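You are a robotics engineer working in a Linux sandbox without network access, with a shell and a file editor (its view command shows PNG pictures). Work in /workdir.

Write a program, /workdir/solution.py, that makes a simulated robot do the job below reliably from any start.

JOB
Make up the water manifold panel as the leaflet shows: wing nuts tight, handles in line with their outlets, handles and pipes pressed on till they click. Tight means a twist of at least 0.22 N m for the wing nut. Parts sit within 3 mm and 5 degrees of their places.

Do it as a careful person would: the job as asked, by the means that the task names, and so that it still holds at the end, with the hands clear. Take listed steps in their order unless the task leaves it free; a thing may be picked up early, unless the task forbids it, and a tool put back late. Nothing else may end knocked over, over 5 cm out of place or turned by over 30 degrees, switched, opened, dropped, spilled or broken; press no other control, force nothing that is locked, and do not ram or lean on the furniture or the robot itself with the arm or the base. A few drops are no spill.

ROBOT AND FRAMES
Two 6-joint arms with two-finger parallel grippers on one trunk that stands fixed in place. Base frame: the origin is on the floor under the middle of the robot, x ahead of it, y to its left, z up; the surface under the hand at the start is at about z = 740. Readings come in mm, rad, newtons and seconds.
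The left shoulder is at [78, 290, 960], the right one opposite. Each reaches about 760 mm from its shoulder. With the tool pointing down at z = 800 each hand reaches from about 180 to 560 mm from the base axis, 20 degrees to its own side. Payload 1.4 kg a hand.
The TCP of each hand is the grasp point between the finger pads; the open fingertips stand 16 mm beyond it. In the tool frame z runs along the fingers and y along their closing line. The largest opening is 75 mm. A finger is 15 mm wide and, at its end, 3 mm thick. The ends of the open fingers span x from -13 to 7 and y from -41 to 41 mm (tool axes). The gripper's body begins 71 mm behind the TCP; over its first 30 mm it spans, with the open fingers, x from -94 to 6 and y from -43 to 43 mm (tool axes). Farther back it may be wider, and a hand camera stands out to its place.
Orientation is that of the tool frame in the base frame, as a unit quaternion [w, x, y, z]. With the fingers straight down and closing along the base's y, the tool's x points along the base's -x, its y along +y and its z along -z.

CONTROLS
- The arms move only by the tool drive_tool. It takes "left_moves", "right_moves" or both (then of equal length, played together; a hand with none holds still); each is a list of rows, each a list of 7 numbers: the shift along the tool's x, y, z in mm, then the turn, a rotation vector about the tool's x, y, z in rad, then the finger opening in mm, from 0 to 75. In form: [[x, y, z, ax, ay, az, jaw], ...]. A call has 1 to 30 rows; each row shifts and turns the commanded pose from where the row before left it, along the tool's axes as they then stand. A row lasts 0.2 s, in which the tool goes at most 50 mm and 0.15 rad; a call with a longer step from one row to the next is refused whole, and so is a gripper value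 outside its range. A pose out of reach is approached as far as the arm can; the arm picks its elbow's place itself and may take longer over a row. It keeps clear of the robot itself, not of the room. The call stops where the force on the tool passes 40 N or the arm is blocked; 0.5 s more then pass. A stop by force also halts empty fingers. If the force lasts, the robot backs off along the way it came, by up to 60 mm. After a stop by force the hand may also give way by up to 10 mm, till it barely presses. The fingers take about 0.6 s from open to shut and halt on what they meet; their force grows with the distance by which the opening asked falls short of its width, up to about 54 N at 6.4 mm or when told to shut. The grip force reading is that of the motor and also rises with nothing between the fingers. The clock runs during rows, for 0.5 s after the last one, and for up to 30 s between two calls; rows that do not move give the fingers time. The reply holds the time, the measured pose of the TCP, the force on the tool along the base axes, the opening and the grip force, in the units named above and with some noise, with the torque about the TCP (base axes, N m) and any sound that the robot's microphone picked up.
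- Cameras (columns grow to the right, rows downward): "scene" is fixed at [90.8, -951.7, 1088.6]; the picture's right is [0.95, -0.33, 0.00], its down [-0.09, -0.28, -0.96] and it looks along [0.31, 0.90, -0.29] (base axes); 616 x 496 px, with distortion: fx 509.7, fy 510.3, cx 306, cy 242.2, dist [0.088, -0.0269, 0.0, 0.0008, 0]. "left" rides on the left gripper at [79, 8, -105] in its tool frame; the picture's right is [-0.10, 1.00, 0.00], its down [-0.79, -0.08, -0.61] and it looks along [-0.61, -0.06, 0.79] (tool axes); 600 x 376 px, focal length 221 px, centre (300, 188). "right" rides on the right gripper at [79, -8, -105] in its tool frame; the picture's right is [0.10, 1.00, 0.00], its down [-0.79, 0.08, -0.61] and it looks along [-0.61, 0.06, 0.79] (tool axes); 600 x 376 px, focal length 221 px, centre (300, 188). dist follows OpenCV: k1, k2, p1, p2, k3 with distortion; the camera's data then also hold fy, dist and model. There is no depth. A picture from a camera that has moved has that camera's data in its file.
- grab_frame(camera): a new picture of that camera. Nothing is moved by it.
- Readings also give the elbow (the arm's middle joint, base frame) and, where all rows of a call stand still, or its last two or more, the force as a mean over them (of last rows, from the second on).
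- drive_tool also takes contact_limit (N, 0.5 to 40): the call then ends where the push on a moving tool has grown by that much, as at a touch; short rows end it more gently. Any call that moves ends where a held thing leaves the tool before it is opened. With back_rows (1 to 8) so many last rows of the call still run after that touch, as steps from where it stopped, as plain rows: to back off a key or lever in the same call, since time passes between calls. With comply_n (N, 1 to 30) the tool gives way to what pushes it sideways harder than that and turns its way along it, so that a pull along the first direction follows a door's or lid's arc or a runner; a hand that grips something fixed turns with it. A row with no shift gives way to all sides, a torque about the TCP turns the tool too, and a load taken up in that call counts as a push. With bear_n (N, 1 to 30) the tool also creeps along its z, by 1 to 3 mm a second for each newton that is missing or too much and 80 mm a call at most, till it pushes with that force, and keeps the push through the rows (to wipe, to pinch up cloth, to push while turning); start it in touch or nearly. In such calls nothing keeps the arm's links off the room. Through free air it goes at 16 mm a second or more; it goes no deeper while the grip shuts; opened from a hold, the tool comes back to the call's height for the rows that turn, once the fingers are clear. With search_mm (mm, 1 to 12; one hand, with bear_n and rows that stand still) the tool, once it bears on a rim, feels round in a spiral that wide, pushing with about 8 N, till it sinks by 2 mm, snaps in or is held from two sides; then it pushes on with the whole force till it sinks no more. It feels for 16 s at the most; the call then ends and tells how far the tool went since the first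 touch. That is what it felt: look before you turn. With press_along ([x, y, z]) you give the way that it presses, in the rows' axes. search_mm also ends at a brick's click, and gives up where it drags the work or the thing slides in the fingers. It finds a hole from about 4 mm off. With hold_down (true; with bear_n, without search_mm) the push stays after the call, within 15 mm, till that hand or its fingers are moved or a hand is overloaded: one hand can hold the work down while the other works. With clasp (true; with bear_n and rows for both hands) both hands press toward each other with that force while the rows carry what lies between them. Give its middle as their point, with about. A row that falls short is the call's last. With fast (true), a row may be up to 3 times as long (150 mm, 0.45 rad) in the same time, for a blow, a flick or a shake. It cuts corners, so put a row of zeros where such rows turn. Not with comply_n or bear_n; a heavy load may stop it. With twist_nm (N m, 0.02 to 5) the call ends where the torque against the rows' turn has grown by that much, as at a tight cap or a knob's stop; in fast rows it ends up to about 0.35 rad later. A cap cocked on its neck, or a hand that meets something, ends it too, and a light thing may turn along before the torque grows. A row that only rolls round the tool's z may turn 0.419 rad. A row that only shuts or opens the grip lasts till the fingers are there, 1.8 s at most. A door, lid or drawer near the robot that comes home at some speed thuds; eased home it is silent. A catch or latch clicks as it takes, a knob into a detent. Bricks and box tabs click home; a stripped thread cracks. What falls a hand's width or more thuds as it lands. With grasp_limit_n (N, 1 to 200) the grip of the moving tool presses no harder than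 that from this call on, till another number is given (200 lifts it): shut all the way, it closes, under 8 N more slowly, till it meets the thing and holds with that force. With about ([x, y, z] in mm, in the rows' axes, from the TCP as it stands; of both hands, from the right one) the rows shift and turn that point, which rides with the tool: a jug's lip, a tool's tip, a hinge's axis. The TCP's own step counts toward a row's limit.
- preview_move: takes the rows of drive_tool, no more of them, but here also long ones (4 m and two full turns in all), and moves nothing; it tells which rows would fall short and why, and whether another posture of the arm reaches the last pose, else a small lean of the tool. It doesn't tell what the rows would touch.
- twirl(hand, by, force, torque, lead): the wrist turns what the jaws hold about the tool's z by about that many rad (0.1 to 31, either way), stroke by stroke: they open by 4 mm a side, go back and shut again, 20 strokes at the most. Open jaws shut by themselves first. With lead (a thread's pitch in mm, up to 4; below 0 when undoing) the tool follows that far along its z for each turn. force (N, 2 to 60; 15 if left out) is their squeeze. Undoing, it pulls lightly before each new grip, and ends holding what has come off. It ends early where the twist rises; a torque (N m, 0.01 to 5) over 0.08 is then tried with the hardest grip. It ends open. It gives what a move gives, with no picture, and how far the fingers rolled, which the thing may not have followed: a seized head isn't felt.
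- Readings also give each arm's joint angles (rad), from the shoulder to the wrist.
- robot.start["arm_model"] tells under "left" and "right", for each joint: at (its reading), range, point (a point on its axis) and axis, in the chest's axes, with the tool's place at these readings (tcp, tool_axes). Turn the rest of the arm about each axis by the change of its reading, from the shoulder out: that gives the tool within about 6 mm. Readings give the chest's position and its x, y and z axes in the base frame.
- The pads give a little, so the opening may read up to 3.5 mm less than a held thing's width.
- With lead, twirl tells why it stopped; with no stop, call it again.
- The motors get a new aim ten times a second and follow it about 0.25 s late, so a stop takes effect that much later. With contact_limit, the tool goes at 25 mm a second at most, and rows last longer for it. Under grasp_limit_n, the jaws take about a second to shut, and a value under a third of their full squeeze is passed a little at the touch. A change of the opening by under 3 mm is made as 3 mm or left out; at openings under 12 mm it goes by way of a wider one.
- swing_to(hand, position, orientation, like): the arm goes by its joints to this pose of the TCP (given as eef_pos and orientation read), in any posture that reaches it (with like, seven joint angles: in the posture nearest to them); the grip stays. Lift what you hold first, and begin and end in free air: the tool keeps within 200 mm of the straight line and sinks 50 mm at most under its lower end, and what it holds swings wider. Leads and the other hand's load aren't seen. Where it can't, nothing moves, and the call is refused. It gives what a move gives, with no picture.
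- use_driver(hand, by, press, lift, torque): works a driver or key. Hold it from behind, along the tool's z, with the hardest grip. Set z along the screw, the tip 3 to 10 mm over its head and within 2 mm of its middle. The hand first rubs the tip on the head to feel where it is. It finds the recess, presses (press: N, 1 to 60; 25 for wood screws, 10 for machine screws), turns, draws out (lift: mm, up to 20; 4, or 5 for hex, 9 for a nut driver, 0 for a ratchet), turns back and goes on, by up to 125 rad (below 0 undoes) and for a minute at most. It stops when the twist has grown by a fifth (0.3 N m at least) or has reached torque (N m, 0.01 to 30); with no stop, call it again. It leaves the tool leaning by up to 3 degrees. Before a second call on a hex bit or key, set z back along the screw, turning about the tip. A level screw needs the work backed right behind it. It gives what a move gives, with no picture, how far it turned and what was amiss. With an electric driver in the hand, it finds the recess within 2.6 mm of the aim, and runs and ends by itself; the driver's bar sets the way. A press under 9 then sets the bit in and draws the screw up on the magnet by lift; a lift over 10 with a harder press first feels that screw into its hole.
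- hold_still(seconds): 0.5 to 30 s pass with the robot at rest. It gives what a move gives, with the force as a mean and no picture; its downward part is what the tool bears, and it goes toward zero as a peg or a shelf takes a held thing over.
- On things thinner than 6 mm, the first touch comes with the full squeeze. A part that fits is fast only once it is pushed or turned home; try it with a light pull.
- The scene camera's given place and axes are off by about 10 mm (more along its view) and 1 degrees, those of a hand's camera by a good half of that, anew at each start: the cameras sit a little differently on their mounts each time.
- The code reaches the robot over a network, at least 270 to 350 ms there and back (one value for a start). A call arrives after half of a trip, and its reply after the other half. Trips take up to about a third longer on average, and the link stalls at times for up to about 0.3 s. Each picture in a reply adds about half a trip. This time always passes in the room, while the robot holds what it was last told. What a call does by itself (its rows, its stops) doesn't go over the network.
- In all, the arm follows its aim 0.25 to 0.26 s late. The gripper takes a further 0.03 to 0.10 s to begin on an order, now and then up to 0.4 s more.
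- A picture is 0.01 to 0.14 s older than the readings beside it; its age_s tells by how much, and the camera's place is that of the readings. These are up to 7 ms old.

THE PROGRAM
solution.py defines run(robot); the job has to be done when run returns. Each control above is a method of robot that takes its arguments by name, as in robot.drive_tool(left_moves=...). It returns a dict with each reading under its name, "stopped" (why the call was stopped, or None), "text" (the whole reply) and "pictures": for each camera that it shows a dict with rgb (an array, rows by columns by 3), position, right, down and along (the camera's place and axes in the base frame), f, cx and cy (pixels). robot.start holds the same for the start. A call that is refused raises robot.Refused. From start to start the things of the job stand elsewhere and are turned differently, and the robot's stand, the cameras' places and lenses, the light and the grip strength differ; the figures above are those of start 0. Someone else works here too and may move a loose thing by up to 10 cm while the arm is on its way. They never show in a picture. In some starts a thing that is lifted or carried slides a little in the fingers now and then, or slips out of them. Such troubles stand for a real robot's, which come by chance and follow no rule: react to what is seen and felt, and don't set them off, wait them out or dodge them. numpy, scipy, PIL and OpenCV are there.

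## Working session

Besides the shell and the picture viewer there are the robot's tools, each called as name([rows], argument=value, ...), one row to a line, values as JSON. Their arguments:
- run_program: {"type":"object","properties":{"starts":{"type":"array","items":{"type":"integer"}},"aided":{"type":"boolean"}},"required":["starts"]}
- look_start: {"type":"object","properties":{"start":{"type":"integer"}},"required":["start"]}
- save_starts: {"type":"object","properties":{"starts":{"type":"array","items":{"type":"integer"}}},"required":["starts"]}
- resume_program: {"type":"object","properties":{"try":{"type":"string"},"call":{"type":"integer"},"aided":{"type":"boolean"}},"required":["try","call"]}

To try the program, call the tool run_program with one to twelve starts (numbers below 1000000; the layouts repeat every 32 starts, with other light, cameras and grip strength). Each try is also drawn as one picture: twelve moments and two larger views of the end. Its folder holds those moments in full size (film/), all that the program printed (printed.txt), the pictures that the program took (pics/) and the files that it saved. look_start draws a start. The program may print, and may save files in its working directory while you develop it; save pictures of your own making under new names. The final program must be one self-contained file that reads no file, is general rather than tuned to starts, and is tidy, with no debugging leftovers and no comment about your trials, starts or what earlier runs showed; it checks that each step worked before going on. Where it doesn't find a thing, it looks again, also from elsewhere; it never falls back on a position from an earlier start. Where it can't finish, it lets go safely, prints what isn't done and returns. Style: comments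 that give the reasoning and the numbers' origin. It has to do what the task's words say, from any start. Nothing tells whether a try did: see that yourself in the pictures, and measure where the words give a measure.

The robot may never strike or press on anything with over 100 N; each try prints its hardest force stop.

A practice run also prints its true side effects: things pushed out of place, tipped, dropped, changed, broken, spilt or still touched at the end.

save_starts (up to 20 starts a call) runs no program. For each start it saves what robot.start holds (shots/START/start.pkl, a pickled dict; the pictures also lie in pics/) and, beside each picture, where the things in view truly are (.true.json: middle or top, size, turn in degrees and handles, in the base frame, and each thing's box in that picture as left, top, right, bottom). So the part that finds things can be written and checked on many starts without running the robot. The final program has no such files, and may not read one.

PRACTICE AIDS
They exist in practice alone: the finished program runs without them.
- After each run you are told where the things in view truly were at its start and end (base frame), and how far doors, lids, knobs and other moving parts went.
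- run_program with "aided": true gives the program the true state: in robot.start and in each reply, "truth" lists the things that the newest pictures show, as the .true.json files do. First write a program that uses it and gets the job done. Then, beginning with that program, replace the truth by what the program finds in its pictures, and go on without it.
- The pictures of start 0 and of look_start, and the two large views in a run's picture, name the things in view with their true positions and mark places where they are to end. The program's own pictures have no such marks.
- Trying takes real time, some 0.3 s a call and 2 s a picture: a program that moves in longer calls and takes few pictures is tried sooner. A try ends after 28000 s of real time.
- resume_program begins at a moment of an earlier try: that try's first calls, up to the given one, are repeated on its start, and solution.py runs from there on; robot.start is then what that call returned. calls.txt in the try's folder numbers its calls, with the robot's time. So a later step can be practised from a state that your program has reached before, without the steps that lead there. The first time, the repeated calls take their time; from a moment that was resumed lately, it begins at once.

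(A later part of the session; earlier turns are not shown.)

```bash
cd /workdir; wc -l src/*.py exp/full.py exp/debug.py; cat src/work.py
```

```text
   286 src/arm.py
   256 src/find.py
   271 src/hands.py
    24 src/head.py
   365 src/job.py
   102 src/kin.py
   276 src/plan.py
   123 src/shapes.py
   102 src/solid.py
    98 src/space.py
   421 src/work.py
   460 src/world.py
    67 exp/full.py
    73 exp/debug.py
  2924 total


# ---------------------------------------------------------------- looking

class Part(Thing):
    def __init__(self, world, kind):
        super().__init__(world, kind.name, kind.shape)
        self.kind, self.seat = kind, None   # the seat is set once it is fitted
        self.way = self.width = None        # how it was last gripped, and how wide it is there
        self.home = None                    # where it lay when it was first taken up
        self.stops = self.presses = 0       # how often it has been set down since its turn came, and pressed on
        self.baulks = 0                     # how often in a row it could not be taken up
        self.decoys = []                    # places where something else may have passed for it
        self.colour = kind.shape.stuff[0]
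        self.tight, self.stalls = False, 0  # of a nut: how many strokes in a row the twist has ended,
        self.twists, self.peaks = [], [0]   # all twists that were read while it was turned, and each stroke's greatest

    def middle_at(self, T):
        return carry(T, self.shape.middle[None])[0]

    @property
    def middle(self):
        return self.middle_at(self.T)

    @property
    def exposed(self):
        """Whether it lies beside the tray, in front of which the bench ends after 40 mm."""
        return self.middle[2] < MAT_Z + 3

    def doubt(self, yaw, tilt, level, height):
        """The covariance of its pose when it may have turned about its middle and shifted."""
        A = adjoint(pose(None, self.shape.middle))
        return A @ spread(self.T[2, :3], yaw, tilt, level, height) @ A.T

    def lay(self, T, carrier, *doubt):
        self.put(T, 0, carrier)
        self.loosen(self.doubt(*doubt))
        self.misses = 0


class Lookout:
    """The robot with all that it knows about the work, and how it comes to know it."""
    SURE, LOST = 0.55, 0.36   # a thing's share of matched edges: it is surely there; it is not
    HIGH = MAT_Z + 125        # the fingers keep above this till all tall things are found

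    def __init__(self, robot):
        self.robot, self.world = robot, World()
        self.surveyed = self.troubled = False
        self.arms = left, right = [Arm(self.world, robot, hand) for hand in ('left', 'right')]
        left.other, right.other = right, left
        for arm in self.arms:   # its own fingers tell how each camera sits
            self.world.fit(View(arm, robot.start['pictures'][arm.hand]), [arm.fingers], 3, 32)
        self.panel, self.tray = Thing(self.world, 'panel', panel_shape()), Thing(self.world, 'tray', tray_shape())
        # Till it is seen, the leaflet is taken to stand right behind the tray.
        self.leaflet = Ghost(leaflet_shape(), pose(None, [190, 0, BENCH_Z - MAT_Z]), self.tray)

        def several(kind, count):
            return [Part(self.world, kind) for _ in range(count)]

        self.manifolds = {colour: several(manifold_kind(colour), 1) for colour in (RED, BLUE)}
        self.pipes = {colour: several(pipe_kind(colour), 3) for colour in (RED, BLUE)}
        self.handles = {colour: several(handle_kind(colour), 3) for colour in (RED, BLUE)}
        self.bars, self.nuts = several(bar_kind(), 2), several(nut_kind(), 2)
        # They are sought in this order: the faint edges of the bars stand out once all else is accounted for.
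        self.parts = sum([*self.manifolds.values(), *self.pipes.values(), *self.handles.values()], [])
        self.parts += self.nuts + self.bars
        Thing(self.world, 'stand', stand_shape(), 0, rough=True).local = np.eye(4)
        self.blank = self.world.save()

    def standing(self, but=()):
        """All that has been found and is not in a hand."""
        return [t for t in self.world.things() if not isinstance(t.carrier, Arm) and t not in but]

    def loose(self):
        return [part for part in self.parts if part.seat is None and part.local is not None]

    def relief(self, posts=(), but=(), more=()):
        return Relief(self.standing(but) + [self.leaflet] * (self.tray.local is not None) + list(more), posts)

    def nearest(self, point):
        return min(self.arms, key=lambda arm: np.linalg.norm(point - arm.chain.point[0]))

    def look(self, arm, watch=None, doubt=(0.08, 0.05, 2.5, 1), turns=(0,)):
        """Takes a picture and fits all that is known to it; the watched part may have moved, or made one such turn."""
        world, view = self.world, arm.picture()
        things = self.standing() + [arm.fingers] + [arm.held] * (arm.held is not None)
        ground = [self.panel, self.tray] + [part for part in self.parts if part.seat is not None]
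        before, fits = world.save(), []
        # Where the picture and the model disagree, the arm's play has flipped or the panel was shoved.
        for play, shove in ((0, 0), (4, 0), (1, 5)):
            world.restore(before)
            arm.loosen(play)
            self.panel.loosen(spread(Z, shove / 200, 0, shove, 0))
            view.report = world.fit(view, things)
            share = view.share(*ground)
            fits.append((self.SURE if share is None else share - 0.05 * len(fits), view.report, world.save()))
            if fits[-1][0] >= self.SURE:
                break
        share, view.report, after = max(fits, key=lambda fit: fit[0])
        world.restore(after if share > self.LOST else before)
        if arm.held is not None:   # it may have slid along the pads or turned between them
            A = adjoint(inv(arm.held.local) @ pose(None, [0, 0, 8]))
            play = [0.01, 0.05, 0.01, 2.5, 0.3, 2.5] if arm.held.kind.small else [0.04, 0.2, 0.06, 3.5, 0.4, 3.5]
            good = 0.5 if arm.held.kind.small else 0.76
            self._refit(view, arm.held, A @ np.diag(np.square(play)) @ A.T, good=good)
        if watch is not None:
            self._refit(view, watch, watch.doubt(*doubt), turns)
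        for thing in self.parts + [self.panel]:
            share = view.share(thing)
            if share is not None:
                thing.misses = 0 if share > self.SURE else thing.misses + (share < self.LOST)
        world.even_out(view)
        view.anchor(self.panel if self.tray.local is None else self.tray)
        return view

    def _refit(self, view, part, cov, turns=(0,), good=0.76):
        """Fits a part that matches poorly again, with more freedom, and keeps that if it is clearly better."""
        if view.share(part) is None:
            return
        (first, length), saved = view.report[part], self.world.save()
        best = saved
        for turn in turns:
            if view.share(part) < good:   # at its true pose a part mostly matches better than this
                self.world.restore(saved)
                part.local = part.local @ pose(spin(Z, turn))
                part.loosen(cov)
                share, seen = self.world.fit(view, [part], 3).get(part, (0, 0))
                if share > max(first + 0.1, view.share(part)) and seen > max(0.7 * length, 25):
                    view.report[part], best = (share, seen), self.world.save()
        self.world.restore(best)

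    def viewpoint(self, arm, target, relief, distance, low, unlike=()):
        """A near pose from which the hand's camera sees the point freely and from a new side."""
        count = 3000
        azimuth, lean, roll, u, v, far = DICE.uniform([-np.pi, 0, -np.pi, -0.3, -0.5, distance[0]],
                                                      [np.pi, 0.75, np.pi, 0.3, -0.25, distance[1]], (count, 6)).T
        R = tool(azimuth, lean, roll)
        seen = carry(arm.lens, unit(np.c_[u, v, np.ones(count)]) * far[:, None])
        T = poses(R, target - np.einsum('nij,nj->ni', R, seen))
        T = T[T[:, 2, 3] > low + 16]
        T = T[arm.reaches(T, relief) > 0.1]
        eyes = (T @ arm.lens)[:, :3, 3]
        sights = unit(eyes - target)
        cost = np.linalg.norm((arm.chain.ik(T)[0] - arm.q) * [1, 1, 1, 0.5, 0.5, 0.3], axis=1)
        cost += 6 * (0.75 - sights[:, 2]).clip(0)
        for sight in unlike:
            cost += 6 * (0.65 - np.linalg.norm(sights - sight, axis=1)).clip(0)
        cost += 3 * Relief(self.standing(self.parts)).hides(eyes, target, 8, 3)   # a rim hides what lies against it
        best = np.argsort(cost)[:300]
        best = best[(arm.clearance(T[best], relief) > arm.CLEAR) & ~relief.hides(eyes[best], target)]
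        return T[best[0]] if len(best) else None

    def park(self, arm):
        if abs(arm.q - arm.rest).max() > 0.2:
            arm.go(arm.true(arm.rest), self.relief(), 0)

    def visit(self, arm, target, distance, low, unlike=()):
        """Takes the camera to where it sees the point, from farther off if need be; tells whether it could."""
        self.park(arm.other)
        relief = self.relief(arm.other.column)
        sights = [unit(view.camera[:3, 3] - target) for view in unlike]
        for more in (0, 70, 160):
            T = self.viewpoint(arm, target, relief, np.add(distance, more), low, sights)
            if T is not None and arm.way_to(arm.reading(T), relief) is not None:
                arm.go(T, relief)
                return True
        return False

    def inspect(self, target, above, count=2, **how):
        """Looks closely at a point from so many sides, with the fingers at least so far above it."""
        arm, views = self.nearest(target), []
        for _ in range(count):
            if self.visit(arm, target, (165, 200), target[2] + above, views):
                views.append(self.look(arm, **how))
        return views

    def find_panel(self, arm, fresh):
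        """Finds the panel by its two strips and looks at it till the arm's errors are known."""
        self.park(arm.other)
        good, tried = [], []
        for turn in range(16):
            if fresh:   # from about 300 mm out the camera sees up to the leaflet; the arm pans till the strips show
                azimuth = -arm.side * (0.65, 1.0, 0.3, 1.3, 0)[turn % 5]
                p = arm.chain.point[0] + spin(UP, azimuth) @ [(330, 270, 360, 300)[turn // 5], 0, 0]
                arm.go(pose(tool(azimuth, 0.05), [p[0], p[1], MAT_Z + 240]), self.relief(arm.other.column))
            elif not self.visit(arm, self.panel.T[:3, 3], (260, 330) if good else (320, 380), self.HIGH, tried[-3:]):
                continue
            view, saved = arm.picture(), self.world.save()
            strips = find_strips(view)
            if strips and fresh:
                hot, cold = strips
                T = pose(spin(UP, np.arctan2(*(hot - cold)[1::-1])), (hot + cold) / 2 - 4 * UP)
                self.panel.put(T, spread(Z, 0.2, 0.001, 40, 0.1))
            if strips and len(good) < 2:
                pin(self.world, view, self.panel, [[108.2, 0, 4], [-108.2, 0, 4]], strips, 4)
            unsure = not (strips or good)   # then the arm's errors may put the edges 10 degrees off
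            if strips or not fresh:
                view.report = self.world.fit(view, [self.panel, arm.fingers], 3, 40 if unsure else 18)
            if (view.share(self.panel) or 0) > 0.5 + 0.12 * unsure:
                fresh = False
                self.world.even_out(view)
                good.append(view)
            else:
                self.world.restore(saved)
            if not fresh:
                view.anchor(self.panel)
                tried.append(view)
            if len(good) == 4:
                return
        raise Trouble('the %s camera does not find the panel' % arm.hand)

    def track_panel(self, view):
        """Fits the panel and all that is on it from random places within the 10 cm by which it may have been moved."""
        things = [thing for thing in self.standing() if self.panel in (thing, thing.carrier)]
        self.world.fit(view, [self.tray, view.limb.fingers])
        T, saved = self.panel.T, self.world.save()
        best = self.SURE, saved
        for k in range(60):
            shift = spin(UP, 2.4 * k) @ X * 16 * k ** 0.5   # a sunflower's spiral covers the ground evenly
            self.world.restore(saved)
            guess = moved(T @ pose(spin(Z, DICE.normal() * min(k / 50, 0.1))), shift)
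            self.panel.put(guess, spread(Z, 0.12, 0.002, 16, 0.2))
            view.report = self.world.fit(view, [self.panel], 3, 34)
            if (view.share(self.panel) or 0) > self.LOST:
                view.report = self.world.fit(view, things + [self.tray])
                best = max(best, (view.share(*things) or 0, self.world.save()), key=lambda fit: fit[0])
            if best[0] > 0.7:
                break
        self.world.restore(best[1])
        return best[0] > self.SURE

    def find_panel_again(self):
        arm, views = self.nearest(self.panel.T[:3, 3]), []
        for _ in range(4):
            if self.visit(arm, self.panel.T[:3, 3], (300, 360), self.HIGH + 40, views):
                views.append(arm.picture())
                found = self.track_panel(views[-1])
                views[-1].anchor(self.tray)
                if found:
                    self.panel.misses = 0
                    return self.inspect(self.panel.T[:3, 3], 130)
        raise Trouble('I do not find the panel again')

    def find_tray(self, arm):
        """The panel lies about in the tray's middle; the mat's rim tells where exactly."""
        T = moved(self.panel.T, (MAT_Z - BOARD_Z) * UP)
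        for turn in range(6):
            guess = pose(self.panel.T[:3, :3] @ spin(Z, np.pi * (self.panel.T[0, 0] < 0)), T[:3, 3])
            point = carry(guess, np.array([[-40 + 15 * turn, arm.side * 230, 0]]))[0]
            if self.visit(arm, point, (290, 350), self.HIGH):
                view, saved = arm.picture(), self.world.save()
                self.world.fit(view, [self.panel, arm.fingers])
                self.tray.put(guess, spread(Z, 0.06, 0.001, 15 + 10 * turn, 0.3))
                view.report = self.world.fit(view, [self.tray, self.panel], 4, 50)
                if (view.share(self.tray) or 0) > 0.55:   # from afar, a rim's two edges pass for each other
                    return self.tray.loosen(spread(Z, 0.005, 0, 8, 0))
                self.world.restore(saved)
        raise Trouble('I do not find the tray')

    def find_leaflet(self, views):
        """The leaflet's foot is where the bench's wood ends behind the tray."""
        grid = np.mgrid[190:300:3, -150:151:10, 0:1][..., 0].transpose(1, 2, 0) + (BENCH_Z - MAT_Z) * UP
        wood = clues(views, self.standing(), WOOD, carry(self.tray.T, grid)).mean(1)
        self.leaflet.local[0, 3] = grid[np.argmax(wood <= 0.5 * wood.max()), 0, 0] - 3

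    def recognise(self, part, views, point, reach):
        """How well the pictures show such a part near the point, its pose there, and whether it leans."""
        search = Search(views, part.kind, point, reach, self.standing([part]))
        if not search.patches:
            return 0, None, False
        T, leans = search.lying(part.kind.rests + part.kind.odd_rests * (part.home is not None))
        if any(np.linalg.norm(part.middle_at(T) - decoy) < part.shape.radius + 10 for decoy in part.decoys):
            return 0, None, False
        return search.share(T) * (0.93 if leans else 1), T, leans

    def accept(self, part, share, T, leans):
        if share > part.kind.least:
            part.lay(T, self.tray, 0.05, 0.1 if leans else 0.015, 1.5, 1.5 if leans else 0.4)
            part.misses = 2 * (leans or share < part.kind.least + 0.08)   # then it wants a closer look
        return share > part.kind.least

    def reconsider(self, part, view):
        """From afar one side of a handle may pass for another; a close picture overrules that if it is clear."""
        search = Search([view], part.kind, part.middle, 6, self.standing([part]))
        if search.patches:
            T, leans = search.lying(part.kind.rests)
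            if T[:3, 2] @ part.T[:3, 2] < 0.5 and search.share(T) > max(search.share(part.T), part.kind.least) + 0.05:
                self.accept(part, search.share(T), T, leans)

    def hunches(self, kind, views, count):
        """The places that most likely hold an unknown part of this kind."""
        places = np.mgrid[-230:250:4, -520:521:4, 0:1][..., 0].transpose(1, 2, 0)
        grid = carry(self.tray.T, places)
        grid[..., 2] = Relief(self.standing()).top(grid) + min(kind.shape.radius / 3, 20 if kind.mass else 8)
        density = clues(views, self.standing(), kind.pattern.own, grid)
        density[(places[..., 0] > self.leaflet.local[0, 3] - 10) & (abs(places[..., 1]) < 260)] = 0
        density[(abs(places[..., :2]) > [165, 400]).any(2)] *= 0.6   # the room beyond the bench shows there too
        density = cv2.GaussianBlur(density, (0, 0), kind.shape.radius / 11)
        peaks = (density == cv2.dilate(density, np.ones((int(kind.shape.radius / 4) * 2 + 1,) * 2))) & (density > 0.03)
        return grid[peaks][np.argsort(-density[peaks])[:count]]

    def finds(self, part, views, count):
        """The best likenesses of so many parts of this kind that these pictures show, as recognise gives them."""
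        kind, found = part.kind, []
        for point in self.hunches(kind, views, 2 * count + 3):
            found.append(self.recognise(part, views, point, 8 + kind.shape.radius / 3))
            if sum(share > kind.least + 0.1 for share, _, _ in found) == count:
                break
        return sorted((find for find in found if find[0]), key=lambda find: -find[0])

    def vacant(self, part, T):
        return all(np.linalg.norm(part.middle_at(T) - other.middle) > 14
                   for other in self.parts if other.local is not None)

    def pick_out(self, views):
        """Finds in these pictures the parts that are still missing."""
        self.find_pipes(views)
        for kind in dict.fromkeys(part.kind for part in self.parts if part.local is None):
            missing = [part for part in self.parts if part.kind is kind and part.local is None]
            for share, T, leans in self.finds(missing[0], views, len(missing)):
                if missing and self.vacant(missing[0], T) and self.accept(missing[0], share, T, leans):
                    missing.pop(0)

    def find_pipes(self, views):
        """Which colour of pipe stands in each of the tray's blocks, if any."""
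        # Half of the points lie on its axis and half on its wall, as from above the axis shows only the dark bore.
        points = np.array([spin(UP, 2.4 * k) @ [7 * (k % 2), 0, 26 + k] for k in range(60)])
        for x, y in [(x, side * y) for x, y in RACK for side in (1, -1)]:
            T = self.tray.T @ pose(None, [x, y, 0])
            shares = {colour: clues(views, [self.panel, self.tray], colour, carry(T, points)).mean()
                      for colour in self.pipes}
            colour = max(shares, key=shares.get)
            missing = [pipe for pipe in self.pipes[colour] if pipe.local is None]
            known = any(np.linalg.norm(part.middle - T[:3, 3] - 45 * UP) <= 20 for part in self.loose())
            if missing and shares[colour] > 0.35 and not known:
                missing[0].lay(T, self.tray, 0.01, 0.015, 1, 0.3)

    def stations(self, arm):
        """Points that together show one arm's half of the tray and the bench; first the blocks, which fix the tray."""
        places = (90, 370), (-110, 360), (-130, 220), (-150, 70), (30, 240), (150, 60)
        return carry(self.tray.T, np.array([(x, arm.side * y, 0) for x, y in places]))

    def survey(self):
        """Calibrates each arm on the panel and looks over its half of the tray."""
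        views = []
        if self.troubled:   # begin afresh, with the other arm
            self.world.restore(self.blank)
            self.arms.reverse()
        for arm in self.arms:
            arm.jaw = 0.0   # shut fingers hide least
            self.find_panel(arm, self.panel.local is None)
            if self.tray.local is None:
                self.find_tray(arm)
            own = []
            for point in self.stations(arm):
                if self.visit(arm, point, (235, 280), self.HIGH, own[-1:]):
                    own.append(self.look(arm))
            views += own
        self.find_leaflet(views)
        for _ in range(2):   # the second time, the parts found so far no longer draw the eye
            self.pick_out(views)
        self.surveyed = True
        for part in self.parts:   # sought now, so that nothing is set down on it
            with suppress(Trouble):
                if part.local is None:
                    self.locate(part)

    def confirm(self, part, point):
        """Looks closely for the part at a point; it stays an obstacle there while the hand is near."""
        views = self.inspect(point, 30 + part.shape.radius / 2)
        part.local = None
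        self.find_pipes(views)
        if part.local is None:
            self.accept(part, *self.recognise(part, views, point, 8 + part.shape.radius / 4))
        part.misses = 0
        return views

    def follow_up(self, part, views, tried):
        """Looks closely at the best likeness of the part in these pictures; at a faint one only once."""
        self.find_pipes(views)
        for share, T, _ in self.finds(part, views, 1) if part.local is None else ():
            point = part.middle_at(T)
            fresh = all(np.linalg.norm(point - other) > 20 for other in tried)
            if share > part.kind.least - 0.15 * fresh and self.vacant(part, T):
                tried.append(point)
                part.lay(T, self.tray, 0.05, 0.05, 1.5, 1)
                return self.confirm(part, point)
        return []

    def locate(self, part):
        """Finds a part anew: where I last had it, then round that place, then all over the bench."""
        last, views, tried = self.panel.T[:3, 3], [], []
        if part.local is not None:
            last, views = part.middle, self.confirm(part, part.middle)
        ring = list(np.append(last[:2], MAT_Z) + spin(UP, np.arange(4) * np.pi / 2) @ [70, 0, 0]) * bool(views)
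        # The outer ones lie just beyond the rims, and are seen from above or from outside.
        corners = carry(self.tray.T, np.array([(x, y, 0) for x in (-150, 0, 150) for y in (-412, -170, 170, 412)]))
        rest = [*corners, *self.stations(self.arms[0]), *self.stations(self.arms[1])]
        rest.sort(key=lambda point: np.linalg.norm(point - last))
        for point in ring + rest + [None]:
            if part.local is None and views:
                views += self.follow_up(part, views[-4:], tried)
            if part.local is not None:
                return
            if point is not None and self.visit(self.nearest(point), point, (210, 260), self.HIGH - 20, views[-1:]):
                views.append(self.look(self.nearest(point)))
        part.decoys.clear()
        raise Trouble('I do not find a %s' % part.name)

    def review(self, wanted):
        """Finds the wanted part if it is missing, and every loose one that is not where I thought."""
        if self.panel.misses >= 2:
            self.find_panel_again()
        for part in [part for part in self.loose() if part.misses >= 2 and part is not wanted]:
            with suppress(Trouble):   # it is sought again when its turn comes
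                self.locate(part)
        if wanted.local is not None and wanted.baulks >= 4:
            wanted.decoys.append(wanted.middle)
            wanted.local, wanted.baulks = None, 0
        if wanted.local is None or wanted.misses >= 2:
            self.locate(wanted)
```

```bash
cd /workdir; cat src/hands.py
```

```text
# ---------------------------------------------------------------- handling

class Hands(Lookout):
    """Takes parts up, turns them by setting them down, and offers them to their seats."""

    def stops(self, part):
        """The poses in which a part can be set down: in each way that it can lie, turned in steps of 30 degrees,
        on a free spot handy for each arm and one that both reach. For want of room, where it lay at first."""
        relief = self.relief(but=[part])
        level = (abs(relief.height - self.tray.T[2, 3]) < 3).astype('u1')
        p = carry(self.tray.T, np.mgrid[-150:151:10, -380:381:10, 0:1].reshape(3, -1).T)
        free = cv2.distanceTransform(level, cv2.DIST_L2, 3).ravel()[relief.cells(p)] - part.shape.radius
        if free.max() < 3:
            return (self.tray.T @ (inv(self.tray.T) @ part.T if part.home is None else part.home))[None]
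        far = np.array([np.linalg.norm((p - arm.chain.point[0])[:, :2], axis=1) for arm in self.arms])
        spots = []
        for awkward in (*abs(far - 360), far.max(0) - 400):   # 360 mm out, the hand can lean every way
            spot = p[(awkward / 100 + 20 / free.clip(0.01)).argmin()]
            if all(np.linalg.norm(spot - other) > 40 for other in spots):
                spots.append(spot)
        turns = spin(UP, np.radians(range(0, 360, 30)))
        return np.array([pose(turn, spot) @ rest for spot in spots for rest in part.kind.rests for turn in turns])

    def route(self, part, goals, rise, extra=0):
        """Plans the part's way to one of these poses, from which the hand must be able to rise so far."""
        def goal_costs(arm, relief, T, opening):
            costs = pose_costs(arm, relief, T, opening, rise) + np.reshape(extra, (-1, 1, 1))
            # The part may sit a few degrees off in the fingers, and the camera aims it best from above.
            ok = costs < NEVER
            sight = unit(T[ok, :3, :3] @ arm.lens[:3, 3])
            costs[ok] += 35 * (0.18 - arm.room(T[ok])).clip(0) + 4 * (0.6 - sight[:, 2]).clip(0)
            return costs

        reliefs = {arm: self.relief(arm.other.parked, [part]) for arm in self.arms}
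        options = {arm: picks(arm, self.relief(arm.other.parked), reliefs[arm], part) for arm in self.arms}
        route = Route(part, options, reliefs, goals, goal_costs, self.stops(part))
        if route.cost >= NEVER:   # the first time it gets a closer look, and the others go first
            part.misses, part.baulks = 2, part.baulks + 1
            if part.baulks > 1:
                self.shove(part)
            raise Trouble('I find no way to grip the %s and put it in place' % part.name)
        return route

    def shove(self, part):
        """Pushes a part that can't be gripped where it lies toward more room, if there is a way to."""
        brink = [Ghost(brink_shape(), np.eye(4), self.tray)]
        plans = [(*shoves(arm, *(self.relief(arm.other.parked, but, brink) for but in ([], [part]))), arm)
                 for arm in self.arms]
        cost, T, shift, arm = min(plans, key=lambda plan: plan[0])
        if cost < NEVER / 2:
            start, arm.jaw = inv(self.tray.T) @ T, 0.0
            self.park(arm.other)
            arm.go(backed(T, 35), self.relief(arm.other.column))
            for back, shake in (17, 3), (0, 2):
                self.look(arm)
                arm.settle(backed(self.tray.T @ start, back), shake)
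            way = [moved(self.tray.T @ start, shift * share) for share in np.linspace(0, 1, 13)[1:]]
            arm.follow(way, contact_limit=18)
            arm.relax()
            arm.line(backed(moved(arm.T, -3 * unit(shift)), 35), 9, 3)
            part.lay(moved(part.T, 0.7 * shift), self.tray, 0.2, 0.02, 5, 0.5)
            part.misses = 2

    def roomy(self, T, part, width):
        """The opening that keeps the fingers best clear of a part and its neighbours, with nothing else between."""
        relief, openings = self.relief(), np.minimum(width + np.arange(6, 25, 2), 75)
        slack = np.min([relief.slack(np.array([backed(T, way)] * len(openings)), openings)
                        for way in (0, 7, 14, 25)], 0)
        swept = np.minimum.accumulate(self.relief(but=[part]).slack(np.array([T] * len(openings)), openings))
        return openings[(np.minimum(slack, swept).clip(None, 2) - abs(openings - width - 16) / 100).argmax()]

    def expect(self, thing, view):
        share = view.share(thing)
        if share is not None and share < self.LOST:
            thing.misses = 2
            raise Trouble('the %s is not where I thought' % thing.name)
        return view

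    def take(self, route):
        part, arm, planned = route.part, route.arm, route.part.T
        width = part.kind.width[route.way]
        self.park(arm.other)
        arm.jaw = self.roomy(part.T @ route.pick, part, width)
        arm.go(backed(part.T @ route.pick, 35), self.relief(arm.other.column))
        part.loosen(part.doubt(0.02, 0.01, 0.7, 0.3))
        for back, approach, shake in (17, arm.settle, 3), (0, arm.line_up, 2):
            view = self.expect(part, self.look(arm, part))
            if part.kind.small:
                self.reconsider(part, view)
            if np.dot(apart(part.T, planned), (1, part.shape.radius)) > 8:
                raise Trouble('the %s lies otherwise than I planned for' % part.name)
            approach(backed(part.T @ route.pick, back), shake)
        # The jaws centre the part and square a long one to their pads; a small one they square in part only.
        off, askew = inv(arm.T) @ part.T @ route.grip, 0.5 * part.kind.small
        step = np.r_[rotvec(off[:3, :3]), off[:3, 3]] * [askew, 1, askew, 1, 0, 1]
        arm.grip(0)
        part.way, part.width = route.way, width
        part.home = inv(self.tray.T) @ part.T if part.home is None else part.home
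        if not part.kind.suits(route.way, arm.opening):
            self.misgripped(arm, part)
            raise Trouble('the grip on the %s reads %.1f mm' % (part.name, arm.opening))
        A, part.baulks = adjoint(route.hold), 0
        doubt = np.r_[[0.015 if part.kind.small else 0.025] * 3, 0.7, 0.4, 0.7] + abs(step) * [1, 0, 1, 0, 0, 0]
        part.put(arm.T @ nudge(step) @ inv(route.hold), A @ np.diag(doubt ** 2) @ A.T, arm)
        part.loosen(part.doubt(0.06, 0, 0, 0))   # the finger that comes first may turn it where it lies
        arm.hold(part)
        arm.line(moved(arm.T, 34 * UP), 8, 2)   # the pipes stand 20 mm deep in their blocks
        self.expect(part, self.look(arm))

    def misgripped(self, arm, part):
        """A part that has turned in the fingers near the bench's edge is kept, to be let go over the mat."""
        part.misses, part.baulks = 2, part.baulks + 1
        part.kind.distrust(part.way)
        alone = self.relief(but=[part]).slack(moved(arm.T, 3 * UP)[None], arm.opening)[0] > 1   # nothing else is held
        if part.exposed and alone and arm.opening > 1:
            part.put(part.T, part.doubt(0.3, 0.3, 3, 3), arm)
            part.width = arm.opening + 2
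            arm.hold(part)

    def over(self, arm, place, height):
        """The tool's pose that has the held part so high over a place."""
        T = moved(place @ inv(arm.held.local), height * UP)
        if arm.room(T) < -0.03:
            raise Trouble('the %s has turned in the fingers too far to be put in place' % arm.held.name)
        return T

    def let_go(self, arm, place, carrier, *doubt):
        """Opens, backs off and looks how the part has come to lie; it should be about at that place."""
        part = arm.held
        arm.relax()
        part.lay(place, carrier, *doubt)
        arm.hold(None)
        arm.grip(self.roomy(arm.T, part, part.width))
        arm.loosen(1)
        arm.line(backed(arm.T, 35), 9, 3)
        self.expect(part, self.look(arm, part))

    def set_down(self, arm, target, settled):
        """Puts the held part down; both poses are in the tray's axes."""
        arm.go(self.over(arm, self.tray.T @ target, 22), self.relief(arm.other.column))
        self.expect(arm.held, self.look(arm))
        arm.settle(self.over(arm, self.tray.T @ target, 0), 1.7)
        self.let_go(arm, self.tray.T @ settled, self.tray, 0.1, 0.02, 2.5, 0.5)

    def bring(self, part, seats, rise):
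        """Gets the part into a hand that can put it on one of these seats; returns that arm and seat."""
        for part.stops in range(7):
            self.review(part)
            route = self.route(part, self.panel.T @ np.array(seats), rise)
            stop = inv(self.tray.T) @ [route.target, route.settled]
            self.take(route)
            if route.goal is not None:
                return route.arm, seats[route.goal]
            self.set_down(route.arm, *stop)
        raise Trouble('the %s does not stay as I set it down' % part.name)

    def miss(self, part, seat):
        """How far a part is from its seat: its shift in the panel's axes, its tilt and its turn in degrees."""
        off = inv(self.panel.T @ seat) @ part.T
        turn = np.degrees([np.arccos(min(off[2, 2], 1)), np.arctan2(off[1, 0], off[0, 0])])
        return seat[:3, :3] @ off[:3, 3], *turn

    def offer(self, arm, seat, mouth):
        """Holds the part in line with its seat, 5 mm over the height at which they would first touch."""
        arm.go(self.over(arm, self.panel.T @ seat, mouth + 24), self.relief(arm.other.column))
        self.expect(self.panel, self.expect(arm.held, self.look(arm)))
        arm.settle(self.over(arm, self.panel.T @ seat, mouth + 11))
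        self.expect(arm.held, self.look(arm))
        for _ in range(3):
            arm.line_up(self.over(arm, self.panel.T @ seat, mouth + 5))
            self.expect(arm.held, self.look(arm))
            shift, tilt, turn = self.miss(arm.held, seat)
            if np.linalg.norm(shift[:2]) < 1.5 and max(tilt, abs(turn)) < 2:
                break
        if self.relief().slack(self.over(arm, self.panel.T @ seat, 3)[None], arm.opening)[0] < -0.2:
            raise Trouble('the %s has turned in the fingers, which leaves them no room' % arm.held.name)

    def lower(self, arm, local, place, goal, step, most, shake):
        """Lowers a frame that rides with the tool till it is so high over a place, or clicks; tells if it got there.

        Each time that it stalls, it is pushed by a step harder, up to the most, in N."""
        def height():
            return (arm.T @ local - place)[2, 3]

        push, advance = 0, 7
        limit = 39 if arm.held is None else 35   # at 40 N the robot backs off, and would take a held part along
        while height() > goal and 'snap' not in arm.sounds:
            wanted = max(height() - advance, goal - 2)
            arm.bear(push)
            arm.settle(moved(place @ inv(local), wanted * UP), shake)
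            if height() - wanted > 0.4 * advance:
                spare = min(most - push, limit - arm.force)
                if spare < 2:
                    break
                push += min(step, spare)
            advance = 1.5 if push else 4
        return height() <= goal

    def enter(self, arm, seat, mouth, depth, aside=5):
        """Lowers the part with a light tremor till a picture shows it sunk so deep past the mouth.

        Where it stays on the rim it is lifted, looked at, and tried a little to another side.
        It may seem to lie so far aside in mm; had it sunk beside its seat, it would be nearly twice as far."""
        part, arm.sounds = arm.held, ''
        for peck in range(12):
            place = moved(self.panel.T @ seat, spin(UP, 2.4 * peck) @ X * 0.65 * np.sqrt(max(peck - 1, 0)))
            if peck:
                arm.line_up(self.over(arm, place, mouth + 4))
            sunk = self.lower(arm, part.local, place, mouth - depth, 3, 6, 1.6)
            lowest = arm.T
            arm.relax()
            if 'snap' in arm.sounds:
                return
            if sunk:   # or the hand has sunk alone, as the part gave way in the fingers
                arm.loosen(1)
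                self.expect(part, self.look(arm))
                shift, tilt, _ = self.miss(part, seat)
                off = np.linalg.norm(shift[:2])
                if off < aside and mouth - shift[2] > depth - 1.5 and tilt < 12:
                    # The seat holds it to 2 mm; what is more is my own error, and would make me push it sideways.
                    error = self.panel.T[:3, :2] @ shift[:2] * (1 - 2 / max(off, 2))
                    part.local = inv(arm.T) @ moved(part.T, -error)
                    return
            arm.settle(self.over(arm, self.panel.T @ seat, mouth + 6), 1.6)
            arm.loosen(1)
            self.expect(part, self.look(arm))
            # A picture tells least well how far off a small thing is; the height of the rim on which it stood does.
            sight, excess = unit(part.middle - arm.camera[:3, 3]), (lowest @ part.local - place)[2, 3] - mouth
            if not sunk and part.shape.radius < 60 and sight[2] < -0.4:
                part.local = inv(arm.T) @ moved(part.T, 0.75 * (excess.clip(-1.2, 1.2) - excess) * sight / sight[2])
        raise Trouble('the %s does not go onto its seat' % part.name)

    def recover(self):
        """Gets the hands clear and empty after a step has gone wrong."""
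        for arm in self.arms:
            part = arm.held
            if part is not None and arm.opening < 0.6 * part.width - 2:
                arm.hold(None)
                part.kind.distrust(part.way)
                fall = (self.relief().top(part.middle) + 8 - part.middle[2]) * UP
                part.lay(moved(part.T, fall), self.tray, 0.1, 0.1, 2, 2)
                part.misses = 2
            arm.relax()
            arm.loosen(2)
            if arm.clearance(arm.T[None], self.relief())[0] < arm.CLEAR:
                if arm.held is None and arm.jaw == 0:
                    arm.grip(arm.opening + 12)
                arm.line(backed(arm.T, 35) if arm.held is None else moved(arm.T, 35 * UP), 8, 3)
        if self.surveyed and self.panel.misses >= 2:
            self.find_panel_again()
        for arm in self.arms:
            if arm.held is not None:
                self.put_away(arm)

    def put_away(self, arm):
        """Sets the held part down on a free spot or where it lay, feeling for the touch, as it may be held askew."""
        part, relief = arm.held, self.relief(arm.other.column)
        places = (np.array([*self.stops(part), self.tray.T @ part.home])[:, None] @ part.kind.same).reshape(-1, 4, 4)
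        T = eased(places, inv(part.local), part.kind) @ inv(part.local)
        last_resort = np.arange(len(T)) >= len(T) - len(part.kind.same)
        costs = pose_costs(arm, relief, T, part.width + 10, 32) + 9 * last_resort
        choices = *np.argsort(costs)[:5], (costs - 9 * NEVER * last_resort).argmin()
        best = next((k for k in choices if arm.way_to(arm.reading(moved(T[k], 32 * UP)), relief)), choices[0])
        arm.go(moved(T[best], 32 * UP), relief)
        arm.settle(moved(T[best], 20 * UP))
        arm.line(moved(T[best], -2 * UP), 3, contact_limit=7)
        with suppress(Trouble):
            self.let_go(arm, places[best], self.tray, 0.1, 0.05, 2.5, 1)
        part.misses = 2
```

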